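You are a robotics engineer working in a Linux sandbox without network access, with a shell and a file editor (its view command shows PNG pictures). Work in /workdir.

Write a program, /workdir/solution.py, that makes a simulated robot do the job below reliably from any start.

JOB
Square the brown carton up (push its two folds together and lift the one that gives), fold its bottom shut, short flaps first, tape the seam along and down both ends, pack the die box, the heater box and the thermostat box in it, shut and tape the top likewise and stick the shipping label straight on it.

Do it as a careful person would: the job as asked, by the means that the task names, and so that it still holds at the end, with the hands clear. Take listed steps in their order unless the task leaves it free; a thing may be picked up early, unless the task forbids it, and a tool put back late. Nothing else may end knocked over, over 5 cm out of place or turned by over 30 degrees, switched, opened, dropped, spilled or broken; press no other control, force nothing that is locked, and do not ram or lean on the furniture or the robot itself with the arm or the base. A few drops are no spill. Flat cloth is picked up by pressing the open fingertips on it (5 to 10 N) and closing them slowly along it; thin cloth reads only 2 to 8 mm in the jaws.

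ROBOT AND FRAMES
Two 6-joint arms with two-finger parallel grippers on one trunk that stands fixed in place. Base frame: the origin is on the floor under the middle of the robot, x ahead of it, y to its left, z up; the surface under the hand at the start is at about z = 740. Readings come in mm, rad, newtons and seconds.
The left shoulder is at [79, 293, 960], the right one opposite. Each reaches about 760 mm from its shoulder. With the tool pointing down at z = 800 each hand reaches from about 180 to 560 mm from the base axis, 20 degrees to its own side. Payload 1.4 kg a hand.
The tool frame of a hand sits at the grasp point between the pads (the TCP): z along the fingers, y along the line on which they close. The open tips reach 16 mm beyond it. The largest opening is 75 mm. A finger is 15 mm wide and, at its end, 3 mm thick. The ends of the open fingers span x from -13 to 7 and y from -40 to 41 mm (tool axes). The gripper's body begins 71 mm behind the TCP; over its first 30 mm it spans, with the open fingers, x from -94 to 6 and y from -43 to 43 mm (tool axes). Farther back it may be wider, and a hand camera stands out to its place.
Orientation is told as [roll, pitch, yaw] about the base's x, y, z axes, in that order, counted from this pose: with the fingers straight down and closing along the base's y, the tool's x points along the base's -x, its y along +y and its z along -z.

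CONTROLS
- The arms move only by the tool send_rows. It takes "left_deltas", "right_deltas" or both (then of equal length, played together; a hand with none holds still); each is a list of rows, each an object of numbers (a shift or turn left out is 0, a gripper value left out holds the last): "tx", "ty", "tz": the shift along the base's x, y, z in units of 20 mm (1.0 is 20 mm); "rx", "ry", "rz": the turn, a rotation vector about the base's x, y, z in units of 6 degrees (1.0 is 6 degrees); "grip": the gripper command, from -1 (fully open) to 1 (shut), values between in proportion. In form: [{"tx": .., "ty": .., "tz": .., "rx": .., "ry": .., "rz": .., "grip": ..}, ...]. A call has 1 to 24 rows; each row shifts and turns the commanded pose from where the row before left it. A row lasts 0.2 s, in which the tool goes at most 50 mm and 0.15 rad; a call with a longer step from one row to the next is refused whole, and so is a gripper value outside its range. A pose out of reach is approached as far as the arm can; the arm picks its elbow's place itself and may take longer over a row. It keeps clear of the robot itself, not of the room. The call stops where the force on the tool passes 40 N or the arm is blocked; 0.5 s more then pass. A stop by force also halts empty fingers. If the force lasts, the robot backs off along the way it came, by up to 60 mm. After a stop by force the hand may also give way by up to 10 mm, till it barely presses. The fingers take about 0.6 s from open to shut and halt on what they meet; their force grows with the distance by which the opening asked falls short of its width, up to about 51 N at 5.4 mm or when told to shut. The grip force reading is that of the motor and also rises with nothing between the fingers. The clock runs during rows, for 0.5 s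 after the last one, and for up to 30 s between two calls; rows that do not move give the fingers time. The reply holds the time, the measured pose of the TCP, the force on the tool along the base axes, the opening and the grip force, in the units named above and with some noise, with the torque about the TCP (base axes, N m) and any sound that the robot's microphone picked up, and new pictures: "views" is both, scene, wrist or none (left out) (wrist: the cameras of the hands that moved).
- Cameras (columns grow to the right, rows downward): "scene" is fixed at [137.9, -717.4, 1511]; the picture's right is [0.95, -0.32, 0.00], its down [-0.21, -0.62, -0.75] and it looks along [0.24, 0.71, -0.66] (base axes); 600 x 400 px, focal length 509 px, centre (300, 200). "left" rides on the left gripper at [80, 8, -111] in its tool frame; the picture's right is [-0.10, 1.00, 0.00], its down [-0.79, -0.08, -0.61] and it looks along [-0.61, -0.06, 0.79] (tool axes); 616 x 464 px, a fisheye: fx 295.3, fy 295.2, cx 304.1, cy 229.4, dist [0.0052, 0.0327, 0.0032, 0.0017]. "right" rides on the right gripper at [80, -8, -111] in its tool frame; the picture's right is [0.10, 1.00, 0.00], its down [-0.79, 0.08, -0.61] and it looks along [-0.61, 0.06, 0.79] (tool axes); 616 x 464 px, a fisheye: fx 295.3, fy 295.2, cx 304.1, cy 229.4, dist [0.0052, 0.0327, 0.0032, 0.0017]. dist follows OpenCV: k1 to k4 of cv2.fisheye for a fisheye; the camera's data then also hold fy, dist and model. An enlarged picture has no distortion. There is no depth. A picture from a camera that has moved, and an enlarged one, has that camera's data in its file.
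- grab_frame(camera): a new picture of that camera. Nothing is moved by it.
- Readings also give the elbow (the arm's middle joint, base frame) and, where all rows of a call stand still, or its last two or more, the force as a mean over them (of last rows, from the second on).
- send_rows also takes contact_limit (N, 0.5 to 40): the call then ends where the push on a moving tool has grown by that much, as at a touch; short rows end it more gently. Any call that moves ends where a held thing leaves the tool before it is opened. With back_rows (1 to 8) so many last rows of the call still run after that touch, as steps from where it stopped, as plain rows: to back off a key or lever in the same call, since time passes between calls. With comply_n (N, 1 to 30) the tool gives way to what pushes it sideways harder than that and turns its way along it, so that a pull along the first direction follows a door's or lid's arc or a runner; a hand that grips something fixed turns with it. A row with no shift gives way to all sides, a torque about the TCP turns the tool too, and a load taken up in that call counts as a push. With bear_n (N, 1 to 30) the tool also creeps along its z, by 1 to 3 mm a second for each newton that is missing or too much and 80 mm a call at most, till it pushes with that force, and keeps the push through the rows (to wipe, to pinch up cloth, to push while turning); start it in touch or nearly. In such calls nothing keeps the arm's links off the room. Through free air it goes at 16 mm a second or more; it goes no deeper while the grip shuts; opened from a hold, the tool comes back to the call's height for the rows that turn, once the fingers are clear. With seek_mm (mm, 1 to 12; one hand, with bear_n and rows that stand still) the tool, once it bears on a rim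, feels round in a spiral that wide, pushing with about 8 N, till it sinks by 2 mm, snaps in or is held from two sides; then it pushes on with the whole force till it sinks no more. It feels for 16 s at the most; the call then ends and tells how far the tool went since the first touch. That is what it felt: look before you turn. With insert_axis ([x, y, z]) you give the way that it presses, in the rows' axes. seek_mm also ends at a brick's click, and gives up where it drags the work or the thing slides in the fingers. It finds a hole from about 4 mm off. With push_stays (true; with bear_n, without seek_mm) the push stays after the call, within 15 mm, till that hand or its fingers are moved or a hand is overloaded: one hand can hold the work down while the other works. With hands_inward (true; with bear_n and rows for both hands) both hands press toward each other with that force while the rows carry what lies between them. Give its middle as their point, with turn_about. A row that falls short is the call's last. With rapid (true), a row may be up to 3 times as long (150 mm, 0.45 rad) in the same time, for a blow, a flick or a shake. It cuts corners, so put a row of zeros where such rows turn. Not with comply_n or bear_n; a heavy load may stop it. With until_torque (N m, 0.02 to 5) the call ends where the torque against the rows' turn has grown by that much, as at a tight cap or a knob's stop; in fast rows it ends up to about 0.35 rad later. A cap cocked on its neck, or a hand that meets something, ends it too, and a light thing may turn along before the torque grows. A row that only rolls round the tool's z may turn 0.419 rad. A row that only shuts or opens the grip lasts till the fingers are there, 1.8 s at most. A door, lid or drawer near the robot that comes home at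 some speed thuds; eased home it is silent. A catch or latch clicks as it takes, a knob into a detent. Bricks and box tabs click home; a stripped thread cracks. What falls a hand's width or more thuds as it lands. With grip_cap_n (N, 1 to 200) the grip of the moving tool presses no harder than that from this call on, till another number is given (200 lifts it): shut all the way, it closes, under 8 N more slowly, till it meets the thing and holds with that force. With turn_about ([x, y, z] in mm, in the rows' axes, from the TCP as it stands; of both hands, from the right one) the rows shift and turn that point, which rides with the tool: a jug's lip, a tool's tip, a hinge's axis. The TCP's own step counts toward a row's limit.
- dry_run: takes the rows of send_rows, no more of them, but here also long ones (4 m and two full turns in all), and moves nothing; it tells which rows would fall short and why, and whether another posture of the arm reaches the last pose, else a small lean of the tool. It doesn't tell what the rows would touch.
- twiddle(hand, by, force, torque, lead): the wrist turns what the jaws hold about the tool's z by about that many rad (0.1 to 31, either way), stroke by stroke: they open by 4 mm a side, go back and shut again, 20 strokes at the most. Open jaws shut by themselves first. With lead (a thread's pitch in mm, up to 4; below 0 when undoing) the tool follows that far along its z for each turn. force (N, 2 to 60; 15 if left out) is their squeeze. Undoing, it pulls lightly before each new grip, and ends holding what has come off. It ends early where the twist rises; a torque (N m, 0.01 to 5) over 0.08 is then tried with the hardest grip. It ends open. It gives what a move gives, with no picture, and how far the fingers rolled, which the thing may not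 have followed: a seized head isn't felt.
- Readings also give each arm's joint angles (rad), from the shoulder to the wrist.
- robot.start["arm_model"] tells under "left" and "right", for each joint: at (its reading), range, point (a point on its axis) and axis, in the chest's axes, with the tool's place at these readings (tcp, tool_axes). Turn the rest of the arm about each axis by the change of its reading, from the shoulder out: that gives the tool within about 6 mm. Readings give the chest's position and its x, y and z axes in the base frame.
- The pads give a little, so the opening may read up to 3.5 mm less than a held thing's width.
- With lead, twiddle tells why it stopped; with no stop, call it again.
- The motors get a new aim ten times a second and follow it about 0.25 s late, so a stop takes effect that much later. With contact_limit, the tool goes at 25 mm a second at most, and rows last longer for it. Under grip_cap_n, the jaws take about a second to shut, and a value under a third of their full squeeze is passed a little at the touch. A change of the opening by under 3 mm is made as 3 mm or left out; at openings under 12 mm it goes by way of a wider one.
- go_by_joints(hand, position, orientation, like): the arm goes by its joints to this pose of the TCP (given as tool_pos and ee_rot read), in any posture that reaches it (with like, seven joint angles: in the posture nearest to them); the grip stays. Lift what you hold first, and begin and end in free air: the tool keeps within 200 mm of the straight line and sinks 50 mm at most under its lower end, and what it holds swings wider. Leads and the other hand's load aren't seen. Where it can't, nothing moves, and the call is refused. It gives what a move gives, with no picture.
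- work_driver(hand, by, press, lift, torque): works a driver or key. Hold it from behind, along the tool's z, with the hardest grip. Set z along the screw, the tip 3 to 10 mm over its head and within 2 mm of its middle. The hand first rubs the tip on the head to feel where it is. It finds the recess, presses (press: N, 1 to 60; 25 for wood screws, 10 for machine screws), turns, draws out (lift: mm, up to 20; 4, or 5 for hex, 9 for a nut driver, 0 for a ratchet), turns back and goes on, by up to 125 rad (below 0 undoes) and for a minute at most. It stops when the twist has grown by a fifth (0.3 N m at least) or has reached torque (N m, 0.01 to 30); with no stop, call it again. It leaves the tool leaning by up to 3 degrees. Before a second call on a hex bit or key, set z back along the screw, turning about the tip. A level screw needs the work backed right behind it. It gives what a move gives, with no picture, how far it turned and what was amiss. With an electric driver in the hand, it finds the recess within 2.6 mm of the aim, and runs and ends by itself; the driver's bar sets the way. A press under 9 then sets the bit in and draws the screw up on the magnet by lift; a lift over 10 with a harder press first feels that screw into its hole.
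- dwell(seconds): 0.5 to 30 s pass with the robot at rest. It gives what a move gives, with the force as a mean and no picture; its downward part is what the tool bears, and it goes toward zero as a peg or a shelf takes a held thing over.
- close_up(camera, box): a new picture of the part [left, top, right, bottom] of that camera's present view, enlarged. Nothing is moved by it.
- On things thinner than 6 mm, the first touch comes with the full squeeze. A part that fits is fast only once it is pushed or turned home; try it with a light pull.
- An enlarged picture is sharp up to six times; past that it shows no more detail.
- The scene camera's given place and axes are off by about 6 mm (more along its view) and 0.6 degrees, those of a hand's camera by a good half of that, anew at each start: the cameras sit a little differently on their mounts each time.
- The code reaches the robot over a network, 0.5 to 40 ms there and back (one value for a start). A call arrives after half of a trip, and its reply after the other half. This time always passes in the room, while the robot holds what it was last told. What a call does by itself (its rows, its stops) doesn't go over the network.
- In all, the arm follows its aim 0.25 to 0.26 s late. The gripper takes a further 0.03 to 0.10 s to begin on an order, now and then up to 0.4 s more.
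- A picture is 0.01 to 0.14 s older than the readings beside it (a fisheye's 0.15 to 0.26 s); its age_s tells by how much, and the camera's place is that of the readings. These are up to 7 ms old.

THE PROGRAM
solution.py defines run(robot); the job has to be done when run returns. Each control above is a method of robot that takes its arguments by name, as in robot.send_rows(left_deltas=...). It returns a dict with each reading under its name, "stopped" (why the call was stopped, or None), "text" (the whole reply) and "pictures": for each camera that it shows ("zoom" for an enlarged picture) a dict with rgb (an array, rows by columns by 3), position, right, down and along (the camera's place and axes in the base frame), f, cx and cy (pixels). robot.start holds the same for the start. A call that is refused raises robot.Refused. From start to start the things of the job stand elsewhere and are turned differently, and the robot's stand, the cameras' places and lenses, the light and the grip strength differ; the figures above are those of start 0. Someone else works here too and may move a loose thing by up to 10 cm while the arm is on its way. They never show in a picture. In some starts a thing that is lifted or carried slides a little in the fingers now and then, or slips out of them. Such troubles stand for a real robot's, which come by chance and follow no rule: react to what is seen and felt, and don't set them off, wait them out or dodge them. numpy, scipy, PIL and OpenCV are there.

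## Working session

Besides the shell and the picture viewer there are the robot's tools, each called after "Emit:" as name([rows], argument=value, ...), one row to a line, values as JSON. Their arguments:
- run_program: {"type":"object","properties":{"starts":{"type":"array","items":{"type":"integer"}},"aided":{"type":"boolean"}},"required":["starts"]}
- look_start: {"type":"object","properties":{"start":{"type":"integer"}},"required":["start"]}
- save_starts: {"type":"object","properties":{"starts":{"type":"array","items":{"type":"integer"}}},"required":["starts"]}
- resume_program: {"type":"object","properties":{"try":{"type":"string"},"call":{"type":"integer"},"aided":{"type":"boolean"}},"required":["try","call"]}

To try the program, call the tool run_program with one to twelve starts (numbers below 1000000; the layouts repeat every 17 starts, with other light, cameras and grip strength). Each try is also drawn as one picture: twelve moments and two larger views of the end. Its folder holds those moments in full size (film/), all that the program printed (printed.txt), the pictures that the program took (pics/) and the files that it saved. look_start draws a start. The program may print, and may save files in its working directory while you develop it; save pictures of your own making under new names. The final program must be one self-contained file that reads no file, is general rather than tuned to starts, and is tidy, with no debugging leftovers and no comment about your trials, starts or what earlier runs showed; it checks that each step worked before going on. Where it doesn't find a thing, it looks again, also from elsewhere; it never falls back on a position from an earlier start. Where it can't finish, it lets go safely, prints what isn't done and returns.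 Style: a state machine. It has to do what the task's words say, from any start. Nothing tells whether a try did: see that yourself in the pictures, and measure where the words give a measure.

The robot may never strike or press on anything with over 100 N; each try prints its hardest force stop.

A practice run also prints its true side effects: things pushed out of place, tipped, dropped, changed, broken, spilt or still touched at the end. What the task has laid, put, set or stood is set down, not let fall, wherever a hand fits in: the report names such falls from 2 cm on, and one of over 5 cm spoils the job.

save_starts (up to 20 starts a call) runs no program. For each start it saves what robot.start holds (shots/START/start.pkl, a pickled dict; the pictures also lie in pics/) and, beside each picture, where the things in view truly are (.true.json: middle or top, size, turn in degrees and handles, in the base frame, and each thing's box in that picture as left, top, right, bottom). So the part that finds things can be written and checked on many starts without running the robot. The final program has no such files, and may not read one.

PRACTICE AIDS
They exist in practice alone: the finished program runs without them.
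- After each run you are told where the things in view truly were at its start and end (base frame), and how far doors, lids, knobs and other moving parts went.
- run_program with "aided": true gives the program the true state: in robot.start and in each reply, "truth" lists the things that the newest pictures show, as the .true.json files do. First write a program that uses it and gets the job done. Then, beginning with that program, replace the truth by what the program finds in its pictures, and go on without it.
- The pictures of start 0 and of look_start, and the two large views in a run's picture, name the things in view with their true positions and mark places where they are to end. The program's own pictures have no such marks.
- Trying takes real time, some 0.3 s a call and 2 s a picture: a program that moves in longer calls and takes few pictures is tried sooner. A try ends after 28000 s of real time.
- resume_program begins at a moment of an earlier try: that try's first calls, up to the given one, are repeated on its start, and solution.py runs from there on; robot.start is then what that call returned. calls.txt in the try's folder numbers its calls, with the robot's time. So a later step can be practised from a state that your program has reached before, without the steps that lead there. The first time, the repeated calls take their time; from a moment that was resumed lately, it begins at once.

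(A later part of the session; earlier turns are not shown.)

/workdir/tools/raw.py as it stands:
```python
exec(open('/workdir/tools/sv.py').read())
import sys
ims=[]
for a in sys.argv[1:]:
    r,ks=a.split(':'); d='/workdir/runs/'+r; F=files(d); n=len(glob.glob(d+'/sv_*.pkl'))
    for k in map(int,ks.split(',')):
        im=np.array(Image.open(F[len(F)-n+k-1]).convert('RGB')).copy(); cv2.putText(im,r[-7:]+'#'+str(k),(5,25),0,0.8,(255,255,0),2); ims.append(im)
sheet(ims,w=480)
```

```bash
cd /workdir && cat src/f_sight.py; python tools/raw.py 113_start4:12,13,14,15; cat tools/l.sh
```

```text
class Sight:
    """The cameras. They find the things, and their own errors and those of the arms.

    bias: the scene camera's shift and turn, then for each arm its joints' offsets, its shift and that of its camera."""
    REGION = V(150, -730), V(900, 480)
    FIRST = {LEFT: 6, RIGHT: 18}

    def __init__(self, rig, space):
        self.rig, self.space, self.things = rig, space, things_of_the_job()
        self.white = {camera: white_of(picture) for camera, picture in rig.now['pictures'].items()}
        root = np.diag([6, 6, 8, 0.01, 0.01, 0.01] + 2*[0.01, 0.012, 0.012, 0.05, 0.035, 0.035, 4, 4, 3, 4, 3, 5])
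        for h, k in self.FIRST.items():
            root[k + 6:k + 9, k:k + 6] = -rig.arm[h].levers(rig.joints(h), TCP).T @ root[k:k + 6, k:k + 6]
        self.prior = self.bias, self.spread = np.zeros(len(root)), root @ root.T
        self.views = [self.view(camera, rig.now['pictures'][camera], True) for camera in ('scene', *HANDS)]
        self.wide = self.views[0]

    def view(self, camera, picture, check_mount=False, bare=None):
        view = View(picture, self.white[camera], len(self.bias))
        if camera == 'scene':
            view.gain[:, :6] = np.eye(6)
        else:
            arm, q, k = self.rig.nominal[camera], self.rig.joints(camera), self.FIRST[camera]
            view.pivot, R = arm.pose(q)
            view.gain[:3, k + 9:k + 12] = R
            if check_mount:
                self.check_mount(view, R, self.rig.gap(camera))
            view.gain[:, k:k + 9] = np.block([[arm.levers(q, TCP).T, np.eye(3)], [arm.chain(q)[2].T, np.zeros((3, 3))]])
            view.doubt = V(1.3, 1.3, 1.3, 0.006, 0.006, 0.006)
        view.error = view.gain @ self.bias
        for h in HANDS:
            centres, radii = self.rig.arm[h].spheres(self.rig.joints(h))
            shown = np.ones(len(radii), bool)
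            shown[Arm.HAND_BALLS:-Arm.LINKS] = h != bare
            shown[Arm.PALM:Arm.HAND_BALLS] = shown[-Arm.LINKS:] = h != camera
            view.hide(centres[shown], radii[shown] + 3)
        return view

    def check_mount(self, view, R, gap):
        """Learns how a hand's camera sits from where it shows the open fingers."""
        fingers = Thing([Block(view.pivot + R @ (side*gap/2*EY) - TABLE*EZ, (2, 2*side, 2), 'dark', R, FINGER) for side in (-1, 1)])
        fingers.doubt, view.doubt = np.zeros(3), V(0.5, 0.5, 0.5, 0, 0, 0)
        fit = Fit([view], [fingers], *self.prior, (10, 6, 3, 2, 1.5))
        if fit.match > 0.55:
            self.bias, self.prior = self.bias + fit.bias - self.prior[0], (fit.bias, fit.spread)

    def take(self, camera, points=None, **how):
        """A new picture; of the scene camera, enlarged round these points. What the hands hold is left out, but for a bare one."""
        if camera == 'scene' and points is not None:
            uv, size = self.wide.project(points, self.bias[:6]), V(*self.wide.grey.shape[::-1])
            half = np.clip(((np.ptp(uv, axis=0) + 70)/size).max(), 0.25, 1)*size/2
            middle = np.clip((uv.min(0) + uv.max(0))/2, half, size - half)
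            if half[0] < 0.42*size[0]:
                box = [round(v) for v in (*middle - half, *middle + half)]
                return self.view(camera, self.rig.call('close_up', camera=camera, box=box)['pictures']['zoom'], **how)
        return self.view(camera, self.rig.call('grab_frame', camera=camera)['pictures'][camera], **how)

    def search(self, view, name, low, high):
        """Seeks a thing between two corners of the table, and notes where and in which form it is."""
        thing, found = self.things[name], []
        before = thing.form, thing.x
        for thing.form, thing.x in thing.variants():
            view.error = view.gain @ self.bias
            starts = likely_states(view, thing, low, high, self.space.blocks([name]))
            for state, score in [start for start in starts if start[1] > 0.25] + [(thing.x, 0.5)]*(name in self.space.things):
                fit = Fit([view], [thing], self.bias, self.spread, (14, 8, 5, 3, 3), [state])
                if fit.match > 0.72 and fit.sight > thing.enough:
                    found.append((fit.match + 0.4*score + 0.2*fit.sight, thing.form, fit.states[0]))
        view.error, (thing.form, thing.x) = view.gain @ self.bias, before
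        if found:
            _, thing.form, state = max(found, key=lambda option: option[0])
            thing.adopt(state)
            self.space.things[name] = thing
        return bool(found)

    def calibrate(self, views, known, reach, trust):
        """Fits all the known things at once, and learns the errors from that."""
        things = list(self.space.things.values())
        fit = things and Fit(views, things, *known, reach, trust=trust, guess=self.bias)
        if not fit or fit.match < 0.7 or fit.matched < 25:
            return False
        self.bias, self.spread = fit.bias, fit.spread
        for h, k in self.FIRST.items():
            self.rig.arm[h].offset, self.rig.arm[h].shift = fit.bias[k:k + 6], fit.bias[k + 6:k + 9]
        for thing, state in zip(things, fit.states):
            thing.adopt(state)
        return True

    def gather(self, view):
        """Learns from a view, and seeks in it what is still missing."""
        if view.doubt.any() and not self.calibrate([view], (self.bias, 2*self.spread), (35, 25, 15, 8, 5), 8):
            return
        self.views.append(view)
        for name, thing in self.things.items():
            fit = name in self.space.things and Fit([view], [thing], self.bias, self.spread, (6, 3))
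            if not fit or fit.match < 0.6 and fit.sight > thing.enough:
                self.search(view, name, *self.REGION)
        self.calibrate(self.views, self.prior, (6, 3), 1)

    def survey(self):
        """Finds all the things, from the scene camera and from postures of the hands all over the table."""
        first, self.views = self.views, []
        self.gather(first[0])
        views = self.look_round(HANDS)
        self.gather(next(views))
        for view in first[1:]:
            self.gather(view)
        for look in (((400, 200, 890, 0, 10), (330, -170, 860, 30, 0)), ((380, -10, 860, 30, 10), (400, -450, 890, 0, 10)),
                     ((440, -60, 870, 20, 35), (330, -400, 860, -20, 20)), ((300, 220, 900, -10, 0), (400, -230, 860, 25, 30))):
            self.space.travel(**{h: self.space.posture(h, V(x, y, z), rot(EX, -roll*self.rig.arm[h].side) @ rot(EY, -pitch) @ DOWN)
                                 for h, (x, y, z, roll, pitch) in zip(HANDS, look)})
            for h in HANDS:
                self.gather(self.take(h, check_mount=True))
        while set(self.things) - set(self.space.things) and (view := next(views, None)):
            self.gather(view)
        missing = [name for name in self.things if name not in self.space.things]
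        if missing:
            raise Trouble(f"can't find the {' and the '.join(missing)}")
        if not self.calibrate(self.views, self.prior, (4, 3, 3), 1):
            raise Trouble("the pictures don't agree")
        self.turn_by_slots(self.things['carton'])
        self.find_leaflet()

    def find_leaflet(self):
        """The leaflet stands at the back and faces the robot; it is known by its drawings."""
        leaflet = Thing(LEAFLET, 90)
        leaflet.x[2] = -90
        leaflet.x, score = max((likely_states(view, leaflet, *self.REGION, self.space.blocks())[0] for view in self.views),
                               key=lambda found: found[1])
        if score > 0.45:
            self.space.things['leaflet'] = leaflet

    def turn_by_slots(self, carton):
        """The flat carton's heading runs from its short upper panel to its long one; the slots lie between them."""
        def darkness(side):
            lines = np.array([[(side*(u - 30), side*v, 10) for v in (*range(-112, -60, 6), *range(64, 116, 6))] for u in range(-8, 9)])
            total = 0
            for view in self.views:
                uv = view.project(carton.place + lines @ carton.axes.T)
                shade = (np.log(sample(view.grey, uv) + 0.05)*sample(view.whole, uv).min(0)).sum(1)
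                total += np.median(shade) - shade.min()
            return total
        carton.x[2] = wrap(carton.x[2] + 180*(darkness(-1) > darkness(1)))

    def peek(self, h, target, side):
        """Points a hand's camera at a place, from one side or the other."""
        arm = self.rig.arm[h]
        poses = [rz(heading(target - arm.base) + turn) @ rot(EX, roll) @ rot(EY, -pitch) @ DOWN
                 for pitch in (5, 20, 35, 50) for roll in (0, 20*side) for turn in (0, 35*side)]
        q, margin = (np.array(part) for part in zip(*(arm.solve(target - far*R[:, 2], R) for far in (170, 230) for R in poses)))
        worth = np.minimum(np.minimum(margin, self.space.room({h: q})), 20) - 0.1*np.arange(len(q))
        if worth.max() > 0:
            self.space.travel(**{h: q[np.argmax(worth)]})
        return worth.max() > 0

    def look_round(self, free):
        """Views of the whole table: the scene camera's, then those of the free hands from here and there."""
        self.space.make_way(self.wide.eye, grid((250, 400, 550), range(-600, 301, 150), (TABLE,)), free)
        yield self.take('scene')
        for x, y in ((230, 130), (240, 300), (400, 150), (560, 250), (600, 20), (420, 380), (280, -480), (500, -560), (260, -200)):
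            h = LEFT if y > -100 else RIGHT
            if h in free and self.peek(h, V(x, y, TABLE + 60), 1):
                yield self.take(h)

    def glances(self, points, free):
        """Ever more laborious views of these points; only the free hands are moved for them."""
        uv = self.wide.project(points, self.bias[:6])
        if ((uv > 0) & (uv < self.wide.grey.shape[::-1])).all(1).mean() > 0.6:
            if sum(self.space.hiding(h, self.rig.joints(h), self.wide.eye, points) for h in HANDS) < 0.3 or not free:
                yield self.take('scene', points)
            if free:
                self.space.make_way(self.wide.eye, points, free)
                yield self.take('scene', points)
        middle = points.mean(0)
        for h in sorted(free, key=lambda h: norm(middle - self.rig.arm[h].base)):
            for side in (1, -1):
                if self.peek(h, middle, side):
                    yield self.take(h)

    def seek(self, name, free=HANDS):
        """Seeks a thing where it was last, then all over the table. Returns the view that shows it, or None."""
        thing = self.things[name]
        for views, region in ((self.glances(thing.corners(), free), (thing.x[:2] - 150, thing.x[:2] + 150)),
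                              (self.look_round(free), self.REGION)):
            for view in views:
                if self.search(view, name, *region):
                    return view
        return None

    def locate(self, name):
        view = self.seek(name)
        expect(view, f"can't find the {name}")
        return view

    def check_hold(self, h, form, origin, axes, doubt, *cameras):
        """Where the thing in a hand truly is: its origin and axes, given as they should be; None if it doesn't show there."""
        thing = Held(form, origin, axes, *self.rig.pose(h), doubt)
        fit = Fit([self.take(camera, thing.corners(), bare=h) for camera in cameras], [thing], self.bias, self.spread)
        return thing.pose(fit.states[0]) if fit.match > 0.5 and fit.matched > 12 else None

    def measure(self, view, thing):
        """The state of a thing that is about where it should be; None if it doesn't show there."""
        fit = Fit([view], [thing], self.bias, self.spread)
        return fit.states[0] if fit.match > 0.6 and fit.matched > 12 else None

    def shows(self, view, paint, points):
        """The share of those of these points in sight that have this paint."""
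        uv = view.project(points)[None]
        seen = sample(view.whole, uv) > 0.9
        expect(seen.mean() > 0.5, 'the view is blocked')
        return float((sample(view.paint(paint), uv)[seen] > 0.4).mean())

    def recheck(self, name, *cameras, tolerance=14):
        """A last look before a thing is touched: is it still where it was?"""
        thing = self.things[name]
        views, fits = [self.take(camera, thing.corners()) for camera in cameras], []
        for thing.form in thing.forms or [thing.form]:
            fits.append((Fit(views, [thing], self.bias, self.spread, (18, 10, 6, 3, 3), trust=2), thing.form))
        fit, thing.form = max(fits, key=lambda option: option[0].match + 0.4*option[0].sight)
        expect(fit.match > 0.55 or fit.sight < 0.1, f'the {name} is no longer where it was')
        if fit.matched > 25:
            before = thing.x
            thing.adopt(fit.states[0])
            expect(norm((thing.x - before)[:3]) < tolerance, f'the {name} has moved')
        return fit


#!/bin/bash
# l.sh RUN FROM TO [width]: compact log between two call numbers
awk -v a=$2 -v b=$3 '/^\[[0-9]+\]/{n=substr($1,2)+0} n>=a && n<=b' $( [ -d runs/$1 ] && echo runs/$1/log.txt || echo runs/$1*/log.txt ) | sed -E -e 's/<[a-z_]+:[0-9]+//g' -e 's/ +/ /g' -e 's/\[ /[/g' -e 's/([0-9])\.[0-9]+/\1/g' -e 's/\. / /g' -e 's/\.\]/]/g' -e 's/-0([] ])/0\1/g' | cut -c1-${4:-190} | uniq
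```

View /tmp/m.png

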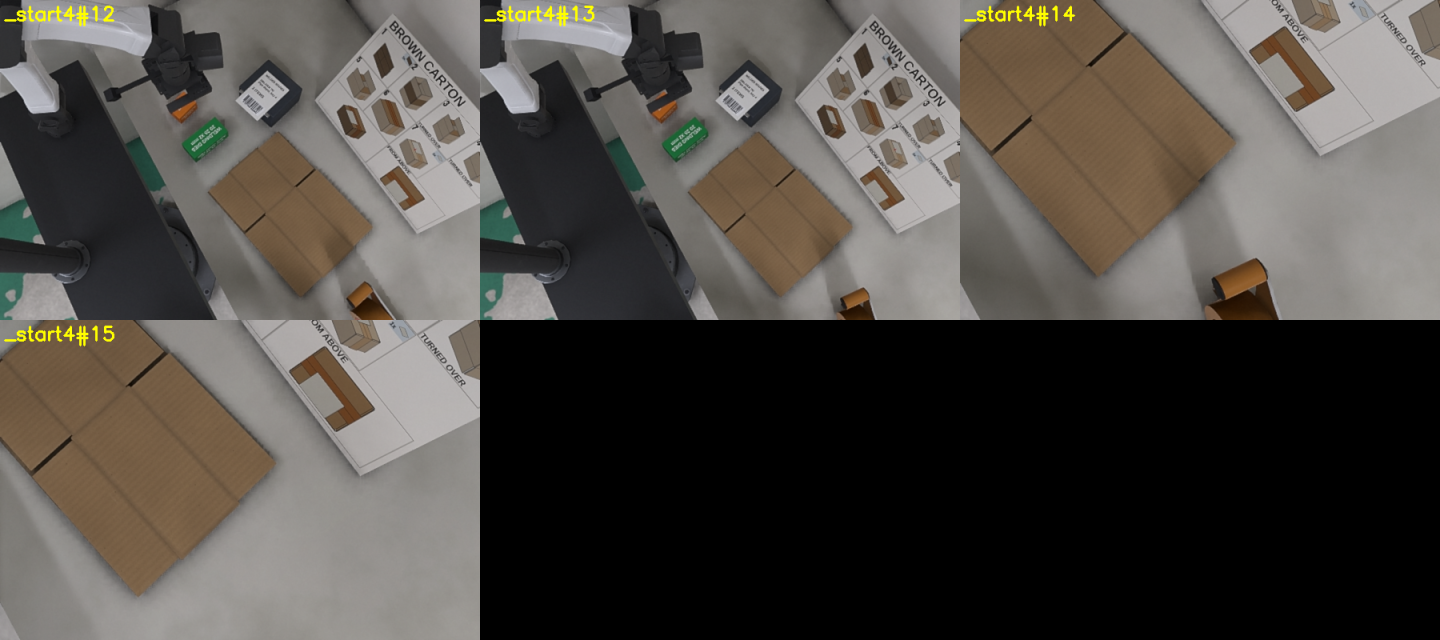

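```bash
cd /workdir && cat tools/x_flip.py; cat src/dev.py; ls runs/113_start4 runs/113_start4/pics | head -60
```

```text
_take=Sight0.take
def _snap(self,camera,points=None,**how):
    if camera=='gun':
        g=JOB[0].things['tape gun']; p=JOB[0].rig.where(RIGHT)*FLAT+(TABLE+60)*EZ
        v=_take(self,'scene',p+CORNERS*V(170,170,60)); return v
    return _take(self,camera,points,**how)
Sight0.take=_snap
_roll=gun_roll; _ready=Job.ready_gun; SET=[0]
def ready_gun(self):
    global gun_roll
    if not SET[0]:
        self.find_gun()
        if not self.gun_moved: self.gun_home,self.gun_place=self.gun.x.copy(),self.gun_stand()
        r=_roll(self.gun.form); log('SETUP roll',r)
        if r==180: SET[0]=1; self.visits.clear(); self.tries=1
        else:
            old=dict(TIPPING); TIPPING[360]=(274,12,2,270); TIPPING[270]=(218,0,4,180)
            gun_roll=lambda f:_roll(f) or 360
            self.gun.forms=fallen_forms('tape gun')
            try: self.move_gun(self.gun_place)
            finally: gun_roll=_roll; TIPPING.update(old)
            return 'ready_gun'
    log('ROLL',_roll(self.gun.form))
    return _ready(self)
Job.ready_gun=ready_gun
np.set_printoptions(precision=1, suppress=True, linewidth=200)
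import pickle, base64, time, zlib, io, traceback, collections
NAMES={'tape gun':'red tape gun','label feeder':'shipping label'}
import sys; DEV0=sys._getframe().f_lineno
MAXT=3; STATE=None; RESUME=None; STOP='end'; LOG=[]
def log(*a):
    LOG.append(' '.join(str(x) for x in a)); open('log.txt','w').write('\n'.join(LOG)+'\n')
def caller(skip=()):
    return '<'.join(f'{f.name}:{f.lineno}' for f in traceback.extract_stack()[:-2][::-1] if f.name not in ('go','move','<lambda>','call','send','run','travel','approach','glances','step','logged','both','<listcomp>')+skip and f.lineno<DEV0 and 'solution' in f.filename)[:44]
class DevRig(Rig):
    def __init__(s, robot):
        s.T = {}; s.newest = {}; s.n = 0; s.pics=3
        s.note(robot.start); Rig.__init__(s, robot)
    def note(s, r):
        if r.get('truth') and r.get('pictures'):
            s.newest = {t['name'].replace('brown carton ', ''): t for t in r['truth']}; s.T.update(s.newest)
    def call(s, name, **kw):
        s.n += 1
        r = Rig.call(s, name, **kw); s.note(r)
        for h in HANDS:
            if h+'_deltas' in kw and len(kw[h+'_deltas'])<24:
                p,R=s.reading(h); d=s.sent[h][0]-p
                if norm(d)>50: open('off.txt','a').write(f"{s.n} {h} {caller().split('<')[0]} {norm(d):.0f} {np.degrees(norm(log_rot(s.sent[h][1]@R.T))):.0f} {norm(s.force(h)):.1f} {int(f'({h} hand): the arm was blocked' in r['text'])}\n")
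        extra = [l for l in r['text'].split('\n') if l and not l.startswith(('left_','right_','clock','chest','left joints','right joints','truth','stops so far'))]
        if extra and name=='send_rows': log(f'[{s.n}] TEXT', extra)
        if r.get('pictures'): log(f'[{s.n}] pic#{SHOT[0]+1}', kw.get('camera'), s.truth())
        return r
    def truth(s):
        o=[]
        for n,t in s.newest.items():
            if n=='brown carton': o.append(f"C{t['centre']}y{t['yaw']:.0f}t{t['tilt']}".replace('.0','').replace(' ',''))
            elif 'now' in t and (abs(t['now'])>2) and n not in ('back wall','right wall'): o.append(''.join(w[0] if w!='back' else 'k' for w in n.split()[:2])+f"={t['now']:.0f}")
        return ' '.join(sorted(o))
    def realign(s):
        if s.adrift: log('   REALIGN',s.adrift)
        Rig.realign(s)
    def move(s, **kw):
        try: Rig.move(s, **kw)
        finally:
            o = f"[{s.n}] t{s.now['clock']:.0f} {caller()}"+(f' MARGIN{s.margin:.0f}' if s.margin<2 else '')
            for h in HANDS:
                if kw.get(h):
                    g=kw[h][-1] if isinstance(kw[h],list) else kw[h]
                    p, R = s.pose(h); pc, Rc = s.wanted(h,g.point)
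                    o += f" | {h[0]} {s.where(h,g.point).round()} e{s.where(h,g.point)-pc} r{np.degrees(norm(log_rot(R@Rc.T))):.0f} F{V(*s.now[h+'_contact_force']).round()} g{s.gap(h):.0f}"
            snap=SNAP and any(k in o for k in SNAP)
            log(o.replace('. ',' ').replace('.]',']').replace('  ',' ').replace('  ',' '))
            if snap and sys.exc_info()[0] is None: JOB[0].sight.take(SNAPCAM,JOB[0].carton.place+CORNERS*V(150,150,130)+130*EZ)
SNAP=(); SNAPCAM='scene'
def true_state(T,name,thing):
    if name=='carton':
        if 'left wall' in T and 'right wall' in T:
            a,b=V(*T['left wall']['centre']),V(*T['right wall']['centre']); return V(*((a+b)/2)[:2],heading(b-a))
        if 'back wall' in T and 'brown carton' in T:
            a,b=V(*T['back wall']['centre']),V(*T['brown carton']['centre']); return V(*((a+b)/2)[:2],T['brown carton']['yaw'])
    elif NAMES.get(name,name) in T:
        k=T[NAMES.get(name,name)]; return V(*k['centre'][:2],k['yaw'])
JOB=[None]; SHOT=[0]
def dump(name,*what):
    job=JOB[0]; step=job.__dict__.pop('step',None); f=io.BytesIO(); Pk(f).dump((job,*what)); open(name,'wb').write(zlib.compress(f.getvalue()))
    if step: job.step=step
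class DevSight(Sight):
    def view(s,camera,picture,*a,**k):
        if JOB[0]: SHOT[0]+=1; dump(f'sv_{SHOT[0]:03d}.pkl',camera,k)
        return Sight0.view(s,camera,picture,*a,**k)
    def err(s,name):
        t=s.things[name]; y=true_state(s.rig.newest,name,t)
        return f'{name} x={t.x.round()} err='+('?' if y is None else f'{V(*(t.x[:2]-y[:2]),wrap(t.x[2]-y[2],t.period))}')
    def seek(s,name,*a,**k):
        d=Sight0.seek(s,name,*a,**k); log('   LOCATE' if d else '   NOTFOUND',s.err(name)); return d
    def measure(s,view,thing):
        r=Sight0.measure(s,view,thing); t=s.rig.newest.get('shipping label'); log('   MEASURE',thing.x,r,LASTFIT[0],t and (t['centre'],t['yaw'],t['tilt'])); return r
    def recheck(s,name,*a,**k):
        try: return Sight0.recheck(s,name,*a,**k)
        finally: log('   RECHECK',s.err(name),LASTFIT[0])
    def check_hold(s,h,form,origin,axes,*a):
        r=Sight0.check_hold(s,h,form,origin,axes,*a); R=s.rig.pose(h)[1]
        n=JOB[0].held[h][0] if h in JOB[0].held else 'label'; t=s.rig.newest.get(NAMES.get(n,n)); c=V(0,0,29) if 'gun' in n else form[0].centre
        log('   HOLD',n,r and f'{R.T@(r[0]-origin)}{R.T@np.degrees(log_rot(r[1]@axes.T))}',LASTFIT[0],t and f"true y{t['yaw']} t{t['tilt']}"+''.join(f" | {o+a@c-V(*t['centre'])} y{heading(a[:,0]):.0f} t{np.degrees(np.arccos(a[2,2])):.0f}" for o,a in [(origin,axes)]+[r]*bool(r))); return r
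    def shows(s,*a):
        r=Sight0.shows(s,*a); log('   SHOWS',round(r,2)); r<0.9 and log('TROUBLE shows'); return r
LASTFIT=['']; Fit0=Fit
class Fit(Fit0):
    def __init__(f,*a,**k):
        Fit0.__init__(f,*a,**k); LASTFIT[0]=f'm{f.match:.2f} s{f.sight:.2f} n{f.matched:.0f}'
Sight0=Sight; Sight=DevSight
class Pk(pickle.Pickler):
    def persistent_id(s,o):
        if isinstance(o,type) and globals().get(o.__name__) is o and (o is Form or o.__module__==Pk.__module__): return o.__name__
        if o is ROBOT: return 'ROBOT'
        if o is Block.RING: return 'RING'
        if o is CORNERS: return 'CORNERS'
        if isinstance(o,np.ndarray) and o.size>20000: return 'NONE'
class Up(pickle.Unpickler):
    def persistent_load(s,n): return Block.RING if n=='RING' else None if n=='NONE' else globals()[n]
def patch(job): pass
def run(robot):
    global ROBOT; ROBOT=robot
    if RESUME:
        job,state=Up(io.BytesIO(zlib.decompress(base64.b64decode(RESUME)))).load()
        job.sight.wide.grey=np.zeros((400,600)); [a.__dict__.setdefault('restraint',1.0) for a in job.rig.arm.values()]; patch(job); state=STATE or state
    else:
        job=Job(DevRig(robot)); state='survey'
    step=job.step; JOB[0]=job
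    def logged(state):
        dump(f'ck_{job.rig.n:04d}_{state}.pkl',state)
        log(f'=== {state} call {job.rig.n} t{job.rig.now["clock"]:.0f}')
        if state==STOP or sum(l.startswith('TROUBLE') for l in LOG)>=MAXT: return 'end'
        try: return step(state)
        except Trouble as why:
            log('TROUBLE',why,[f'{f.name}:{f.lineno}' for f in traceback.extract_tb(why.__traceback__)][2:]); raise
    job.step=logged
    try: job.run(state)
    finally: print(f'calls {job.rig.n} t {job.rig.now["clock"]:.0f}')
runs/113_start4:
calls.txt
ck_0000_survey.pkl
ck_0014_ready_gun.pkl
ck_0035_ready_gun.pkl
ck_0061_ready_gun.pkl
ck_0087_ready_gun.pkl
ck_0113_ready_gun.pkl
ck_0139_ready_gun.pkl
ck_0165_ready_gun.pkl
ck_0191_ready_gun.pkl
ck_0217_ready_gun.pkl
ck_0243_ready_gun.pkl
ck_0269_ready_gun.pkl
film
film.png
log.txt
pics
printed.txt
solution.py
sv_001.pkl
sv_002.pkl
sv_003.pkl
sv_004.pkl
sv_005.pkl
sv_006.pkl
sv_007.pkl
sv_008.pkl
sv_009.pkl
sv_010.pkl
sv_011.pkl
sv_012.pkl
sv_013.pkl
sv_014.pkl
sv_015.pkl
sv_016.pkl
sv_017.pkl
sv_018.pkl
sv_019.pkl
sv_020.pkl
sv_021.pkl
sv_022.pkl
sv_023.pkl
sv_024.pkl
sv_025.pkl
sv_026.pkl
sv_027.pkl
sv_028.pkl
sv_029.pkl
sv_030.pkl
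sv_031.pkl
sv_032.pkl
sv_033.pkl
sv_034.pkl
sv_035.pkl
sv_036.pkl
sv_037.pkl
sv_038.pkl
sv_039.pkl
sv_040.pkl
```

```bash
cd /workdir && ls runs/113_start4/film; sed -n 1,40p runs/113_start4/log.txt | cut -c1-170; cat runs/113_start4/printed.txt | tail -20 | cut -c1-200
```

```text
00_0s.png
01_59s.png
02_95s.png
03_178s.png
04_263s.png
05_407s.png
06_542s.png
07_800s.png
08_902s.png
09_1102s.png
10_1270s.png
11_1436s.png
=== survey call 0 t0
[1] t5 make_way:766<look_round:1191<survey:1138<sur | l [ 379 171 1081] e[ 1.4 -0.4 -1 ] r0 F[0 0 0] g75 | r [ 356 -514 1151] e[-2.9 -0.4 -1.9] r1 F[2 0 3] g75
[2] pic#1 scene C[420,-60,742]y-78t0
[3] t10 survey:1143<survey:1711 | l [397 202 890] e[-2.6 2.2 0.4] r0 F[ 0 -1 0] g75 | r [ 330 -171 857] e[-0.4 -1.3 -3 ] r0 F[-0 -1 0] g75
[4] pic#2 left C[420,-60,742]y-78t0
[5] pic#3 right C[420,-60,742]y-78t0
[6] t13 survey:1143<survey:1711 | l [378 -9 862] e[-1.6 0.7 1.6] r0 F[0 1 2] g75 | r [ 403 -446 891] e[3.1 3.9 1.4] r1 F[-3 2 -0] g75
[7] pic#4 left C[420,-60,742]y-78t0
[8] pic#5 right C[420,-60,742]y-78t0
[9] t16 survey:1143<survey:1711 | l [439 -61 867] e[-0.8 -0.7 -3 ] r1 F[-2 3 -1] g75 | r [ 327 -400 858] e[-2.9 -0.3 -1.8] r1 F[ 3 -1 -1] g75
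[10] pic#6 left C[420,-60,742]y-78t0
[11] pic#7 right C[420,-60,742]y-78t0
[12] t19 survey:1143<survey:1711 | l [303 217 900] e[ 3.4 -2.6 0.1] r1 F[ 3 -1 1] g75 | r [ 404 -231 861] e[ 3.9 -0.8 0.5] r1 F[-2 0 -0] g75
[13] pic#8 left C[420,-60,742]y-78t0
[14] pic#9 right C[420,-60,742]y-78t0
=== ready_gun call 14 t19
[15] t26 make_way:766<seek:1218<find_gun:1811 | r [ 483 -136 1003] e[-2 -0.1 -2.4] r1 F[ 0 -1 -2] g75
[16] pic#10 scene C[420,-60,742]y-78t0
   LOCATE tape gun x=[ 432. -405.   32.] err=?
SETUP roll 0
[17] t44 grasp:1514<take:1535<move_gun:1801 | r [ 374 -461 814] e[-0.2 2.2 -1.3] r1 F[-0 -0 1] g52
[18] pic#11 right C[420,-60,742]y-78t0
   RECHECK tape gun x=[ 433. -409.   30.] err=[ 0.8 -9.3 -1.9] m0.37 s0.12 n12
[20] t47 grasp:1516<take:1535<move_gun:1801 | r [ 382 -463 793] e[ 1.7 -1.6 0.1] r1 F[-1 -1 1] g52
[21] t48 grasp:1516<take:1535<move_gun:1801 | r [ 378 -460 792] e[-1.6 1.6 -1.1] r1 F[0 0 0] g52
[22] t49 grasp:1516<take:1535<move_gun:1801 | r [ 379 -460 792] e[-1 1.1 -1.3] r0 F[ 0 -1 0] g52
[22] t49 grasp:1516<take:1535<move_gun:1801 | r [ 379 -460 792] e[-1 1.1 -1.3] r0 F[ 0 -1 0] g52
[23] t50 grasp:1517<take:1535<move_gun:1801 | r [ 391 -458 766] e[ 2.3 -1.2 1.2] r1 F[-2 1 2] g52
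[24] t53 grasp:1522<take:1535<move_gun:1801 | r [ 396 -455 751] e[ 3 -1 1.2] r1 F[-4 1 4] g22
[25] t54 take:1536<move_gun:1801 | r [ 387 -458 781] e[-3.8 -2.8 -9.8] r2 F[-1 0 -6] g22
[26] t57 put:1578<move_gun:1808 | r [ 501 -531 854] e[-0 4.3 5 ] r4 F[-1 2 -1] g22
[28] t59 put:1579<move_gun:1808 | r [ 488 -544 841] e[ 0.5 -0.5 -0.1] r0 F[-2 1 -3] g22
[28] t59 put:1579<move_gun:1808 | r [ 488 -544 841] e[ 0.5 -0.5 -0.1] r0 F[-2 1 -3] g22
[29] t60 lower:1562<put:1580<move_gun:1808 | r [ 488 -544 829] e[ 1 -1.1 2.3] r1 F[-2 2 -1] g22
[30] t62 lower:1562<put:1580<move_gun:1808 | r [ 488 -545 816] e[ 0.6 -1.4 1.4] r1 F[-2 2 -1] g22
[31] t63 lower:1562<put:1580<move_gun:1808 | r [ 487 -545 806] e[ 0.3 -1.5 0.8] r1 F[-2 2 -1] g22
[32] t64 let_go:1572<leave:1586<put:1581<move_gun:180 | r [ 503 -539 808] e[ 1.8 -3.6 2.9] r1 F[-3 3 2] g52
[33] pic#12 scene C[420,-60,742]y-78t0
[34] t66 leave:1587<put:1581<move_gun:1808 | r [ 426 -576 803] e[-0.1 1.4 -4.1] r3 F[ 2 -2 -3] g52
[35] pic#13 scene C[420,-60,742]y-78t0
ready gun: can't find the tape gun
ready gun: can't find the tape gun
ready gun: can't find the tape gun
ready gun: can't find the tape gun
ready gun: can't find the tape gun
ready gun: can't find the tape gun
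ready gun: can't find the tape gun
ready gun: can't find the tape gun
ready gun: can't find the tape gun
Not done: square the carton up, fold the bottom shut, tape the bottom, pack the boxes, shut the top, tape the top, stick the label on straight, put the tape gun back
calls 269 t 1436
```

View /workdir/runs/113_start4/film.png

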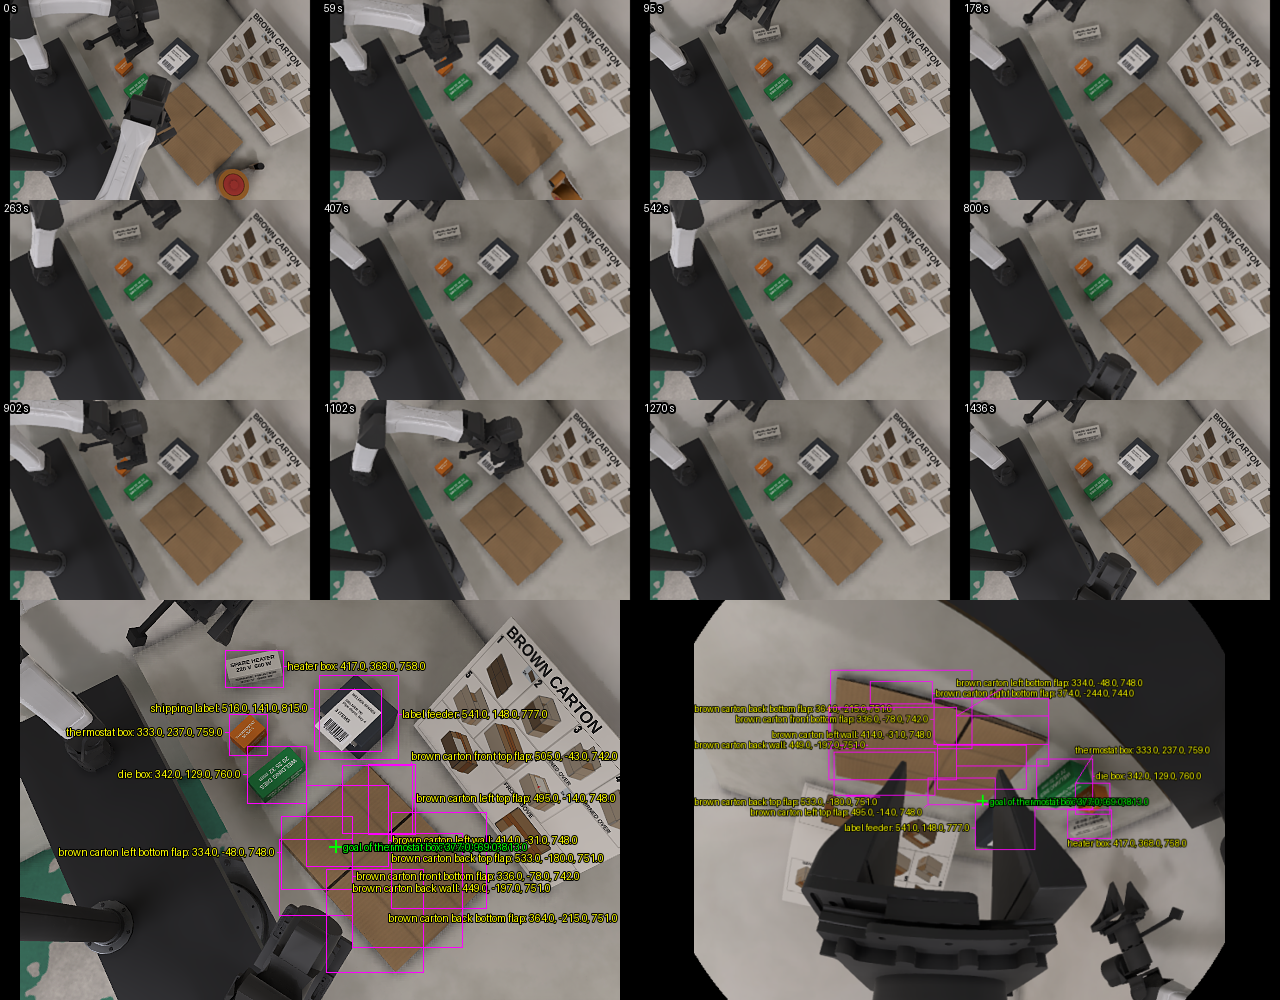

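```bash
cd /workdir && sed -n 40,100p runs/113_start4/log.txt | grep -B1 'pic#' | grep -v '^--' | cut -c1-130 | head -40
```

```text
[35] pic#13 scene C[420,-60,742]y-78t0
=== ready_gun call 35 t66
[36] pic#14 scene C[420,-60,742]y-78t0
[37] t77 make_way:766<seek:1218<find_gun:1811 | r [ 2 -788 1024] e[ 2.4 -2.7 6.8] r2 F[-0 -3 -0] g52
[38] pic#15 scene C[420,-60,742]y-78t0
[39] t85 peek:1186<seek:1218<find_gun:1811 | r [ 412 -406 979] e[-2.2 -1.9 -1.6] r1 F[-4 -0 -2] g52
[40] pic#16 right C[420,-60,742]y-78t0
[41] pic#17 right C[420,-60,742]y-78t0
[42] t94 make_way:766<look_round:1191<seek:1218<find_ | l [383 284 985] e[-0.8 0.2 -0.8] r0 F[-0 -0 -1] g75 | r [ 363 -566 1254] e
[43] pic#18 scene C[420,-60,742]y-78t0
[44] t104 peek:1186<look_round:1195<seek:1218<find_gun | l [220 141 954] e[-0.1 1.4 0.8] r1 F[ 2 -2 1] g75
[45] pic#19 left C[420,-60,742]y-78t0
[46] t114 peek:1186<look_round:1195<seek:1218<find_gun | l [227 300 956] e[ 0.1 -0.4 2.4] r0 F[ 2 -0 1] g75
[47] pic#20 left C[420,-60,742]y-78t0
[48] t123 peek:1186<look_round:1195<seek:1218<find_gun | l [350 173 938] e[-2 2.2 -7.1] r2 F[-2 1 -0] g75
[49] pic#21 left C[420,-60,742]y-78t0
[50] t139 peek:1186<look_round:1195<seek:1218<find_gun | l [511 257 946] e[3.1 1.6 1.7] r1 F[-3 0 -1] g75
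[51] pic#22 left C[420,-60,742]y-78t0
[52] t148 peek:1186<look_round:1195<seek:1218<find_gun | l [519 57 930] e[-2.2 -3.6 3.5] r1 F[0 0 0] g75
[53] pic#23 left C[420,-60,742]y-78t0
[54] t158 peek:1186<look_round:1195<seek:1218<find_gun | l [368 370 944] e[-0.1 0.9 -0.4] r1 F[ 2 -0 1] g75
[55] pic#24 left C[420,-60,742]y-78t0
[56] t168 peek:1186<look_round:1195<seek:1218<find_gun | r [ 237 -445 944] e[-2.2 2.1 -1 ] r0 F[ 2 -2 1] g52
[57] pic#25 right C[420,-60,742]y-78t0
[58] t178 peek:1186<look_round:1195<seek:1218<find_gun | r [ 455 -533 937] e[-0.1 0.4 -7.7] r1 F[-4 2 -2] g52
[59] pic#26 right C[420,-60,742]y-78t0
[60] t191 peek:1186<look_round:1195<seek:1218<find_gun | r [ 223 -217 953] e[9.9 6.1 7.8] r3 F[ 1 -1 1] g52
[61] pic#27 right C[420,-60,742]y-78t0
[62] t201 back_off:1603<recover:1704 | l [ 331 363 1035] e[-0.6 0 -1.6] r1 F[-0 -0 -2] g75 | r [ 216 -149 1016] e[-6.8 -2.2 -7.6] 
[63] pic#28 scene C[420,-60,742]y-78t0
[64] pic#29 scene C[420,-60,742]y-78t0
[65] t210 peek:1186<seek:1218<find_gun:1811 | r [ 412 -403 985] e[-1.8 2 4.6] r1 F[-3 1 -1] g52
[66] pic#30 right C[420,-60,742]y-78t0
[67] pic#31 right C[420,-60,742]y-78t0
[68] t218 make_way:766<look_round:1191<seek:1218<find_ | r [ 365 -569 1250] e[-0 1.2 1.3] r1 F[ 1 1 -1] g52
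[69] pic#32 scene C[420,-60,742]y-78t0
[70] t228 peek:1186<look_round:1195<seek:1218<find_gun | l [221 139 952] e[ 0 -0.7 -1.6] r1 F[0 0 1] g75
[71] pic#33 left C[420,-60,742]y-78t0
[72] t238 peek:1186<look_round:1195<seek:1218<find_gun | l [225 301 956] e[-1.2 1.3 2.6] r1 F[2 0 2] g75
[73] pic#34 left C[420,-60,742]y-78t0
```

```bash
cd /workdir && python tools/raw.py 113_start4:16,25,26,5,11,7
```

```text
(no output)
```

View /tmp/m.png

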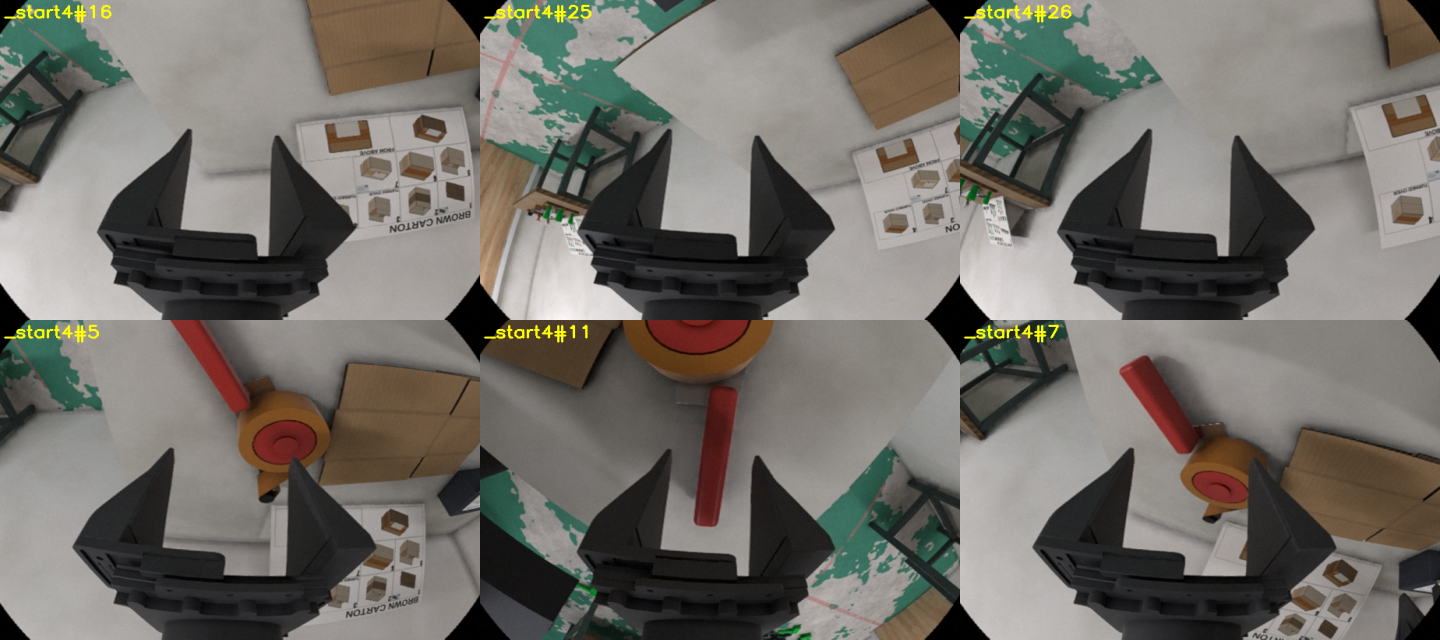

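```bash
cd /workdir && grep -n -i "gun" src/c_things.py; sed -n '/^GUN/,/^def fallen_forms/p' src/c_things.py | head -60; sed -n '/^def fallen_forms/,/^$/p' src/c_things.py; cat tools/gundry.py
```

```text
155:GUN = [Block((-86.7, -18.5, 29), (127, 20, 29), 'red'), Block((36.4, 9.2, 29), (106, 106, 48), 'orange', hull=Block.RING),
158:TAPE = [GUN[1], Block((141, -50, 29), (25, 25, 48), 'orange', hull=Block.RING), Block((116, -30, 29), (83, 1, 48), 'orange', rz(-47))]
160:FALLEN_GUN = [GUN[0], Block(GUN[1].centre, 2*GUN[1].half, 'warm', hull=Block.RING), Block((138, -50, 29), (25, 25, 48), 'warm', hull=Block.RING),
186:def gun_form(roll, rock=0):
187:    """The gun where it rests on the table, rolled about its handle: on its plate (0), or after a fall on its roller (90), under
189:    middle = GUN[0].centre*EZ
190:    corners = np.vstack([part.corners() for part in GUN]) - middle
192:    axle = (2*cosd(roll)**2 - (corners @ R[2]).min())*EZ + R @ (GUN[1].centre - middle)
194:    return [part.placed(axle - R @ GUN[1].centre, R) for part in FALLEN_GUN] if roll else GUN
197:def gun_roll(form):
202:    return box_forms(name) if name in BOXES else [gun_form(roll) for roll in (0, 90, 180)] + [gun_form(270, rock) for rock in range(0, 72, 5)]
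206:    things = {'carton': Carton(), 'label feeder': Thing(FEEDER), 'tape gun': Thing(GUN)}
GUN = [Block((-86.7, -18.5, 29), (127, 20, 29), 'red'), Block((36.4, 9.2, 29), (106, 106, 48), 'orange', hull=Block.RING),
       Block((36.4, 9.2, 54), (74, 74, 1), 'hub', hull=Block.RING), Block((141, -50, 29), (25, 25, 52), 'dark', hull=Block.RING),
       Block((100, -35, 29), (80, 30, 48), None, rz(-20))]
TAPE = [GUN[1], Block((141, -50, 29), (25, 25, 48), 'orange', hull=Block.RING), Block((116, -30, 29), (83, 1, 48), 'orange', rz(-47))]
PLATE = np.array([(-40, -22, 0), (-40, 12, 0), (45, 20, 0), (143, -42, 0), (138, -56, 0), (20, -42, 0)], float)
FALLEN_GUN = [GUN[0], Block(GUN[1].centre, 2*GUN[1].half, 'warm', hull=Block.RING), Block((138, -50, 29), (25, 25, 48), 'warm', hull=Block.RING),
              Block((103.5, -7.5, 29), (110, 1, 48), 'warm', rz(-64)), Block((134, -31, 29), (43, 1, 48), 'warm', rz(-53)),
              Block((50, -18, 2), (180, 70, 2), 'bare', hull=(PLATE - (50, -18, 0))/(90, 35, 1))]
FEEDER = [Block((0, 30.3, 36.5), (119, 109, 73), 'dark'), Block((0, 0, 75), (76, 114, 0.2), 'white')]
LABEL = [Block((0, 0, 0), (76, 114, 0.2), 'pale')]
SHEET = [Block((0, 0, 0), (420, 306, 1)), Block((101, -95, 1), (97, 68, 1), 'card'),
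         Block((-97, -101, 1), (92, 70, 1), 'card', hull=Block.RING), Block((-45, 0, 1), (84, 62, 1), 'card', hull=Block.RING)]
LEAFLET = [part.placed(V(0, -20, 132), rot(EX, 60)) for part in SHEET]
FINGER = np.array([(6, 0, 16), (6, 3, 16), (-7, 0, 16), (6, 0, -10), (-18, 0, -10), (6, 8, -10)], float)


def bulk(x, size):
    """A plain box that stands for something else."""
    thing = Thing([Block((0, 0, size[2]/2), size)])
    thing.x = x
    return thing


def box_forms(name):
    """A box as it stands, and as it may lie after a fall. The white one is known by its top and the print on that."""
    paint, a, b, c = BOXES[name]
    return [[Block((0, 0, z/2), (x, y, z), paint)] if paint != 'white' else
            [Block((0, 0, z/2), (x, y, z)), Block((0, 0, z), (x, y, 0.1), 'pale'), Block((0, 0, z), (x - 19, y - 16, 0.1), 'ink')]
            for x, y, z in ((a, b, c), (a, c, b), (b, c, a)) if z < 80]


def gun_form(roll, rock=0):
    """The gun where it rests on the table, rolled about its handle: on its plate (0), or after a fall on its roller (90), under
    its plate (180) or on its back (270). There it may also have rocked forward on its roll."""
    middle = GUN[0].centre*EZ
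    corners = np.vstack([part.corners() for part in GUN]) - middle
    R = max((rot(EY, -pitch) @ rot(EX, roll) for pitch in range(-8, 30) if roll % 180 or not pitch), key=lambda R: (corners @ R[2]).min())
    axle = (2*cosd(roll)**2 - (corners @ R[2]).min())*EZ + R @ (GUN[1].centre - middle)
    R = rot(EY, rock) @ R
    return [part.placed(axle - R @ GUN[1].centre, R) for part in FALLEN_GUN] if roll else GUN


def gun_roll(form):
    return 90*(round(heading(form[0].axes[2, ::-1])/90) % 4)


def fallen_forms(name):
def fallen_forms(name):
    return box_forms(name) if name in BOXES else [gun_form(roll) for roll in (0, 90, 180)] + [gun_form(270, rock) for rock in range(0, 72, 5)]

exec(open('/workdir/tools/dry.py').read().split("if __name__=='__main__':")[0])
def case(a):
    s,x,roll=a; J=make(s); rig=J.rig; rig.worst=rig.near=99; st='ready_gun'
    while st=='ready_gun': st=J.ready_gun()
    J.choose_places(); c=J.carton; c.form=Form(False,False,(85,85,48,48)); c.x[:4]=*J.bench,-45,90; J.folded=4; J.stand_aside(*HANDS)
    J.gun.x=V(*x); J.gun.form=gun_form(roll); o=f'{s} home{J.gun_home.round()} place{J.gun_place.round()} from {x} {roll}:'; st='ready_gun'
    if J.space.distance(J.gun.corners(),['tape gun']).min()<0: return o+' overlap'
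    drag=J.drag
    def drag2(*a): J.note+=' DRAG'; return drag(*a)
    J.drag=drag2
    for J.tries in range(1,9):
        rig.worst=99; t0=time.time(); J.note=''
        try: st=J.ready_gun()
        except Trouble as e: o+=f' TROUBLE {e}'; break
        if st!='ready_gun': break
        o+=f'{J.note} {J.gun.x.round()}r{gun_roll(J.gun.form)} m{rig.worst:.0f} {time.time()-t0:.0f}s;'
    return o
if __name__=='__main__':
    r=np.random.default_rng(int(sys.argv[1]))
    C=[(4,(453,-518,98),270),(8,(583,-468,99),270),(13,(657,-450,105),0),(1,(661,-374,96),0),(12,(551,-536,152),180)]*(sys.argv[1]=='0')
    C+=[(int(r.integers(17)),(int(r.uniform(380,680)),int(r.uniform(-580,-330)),int(r.uniform(0,180))),int(r.choice([0,90,180,270,270]))) for _ in range(int(sys.argv[2]))]
    for o in Pool(2).imap(case,C): print(o.replace('. ',' ').replace('.]',']').replace('  ',' '))
```

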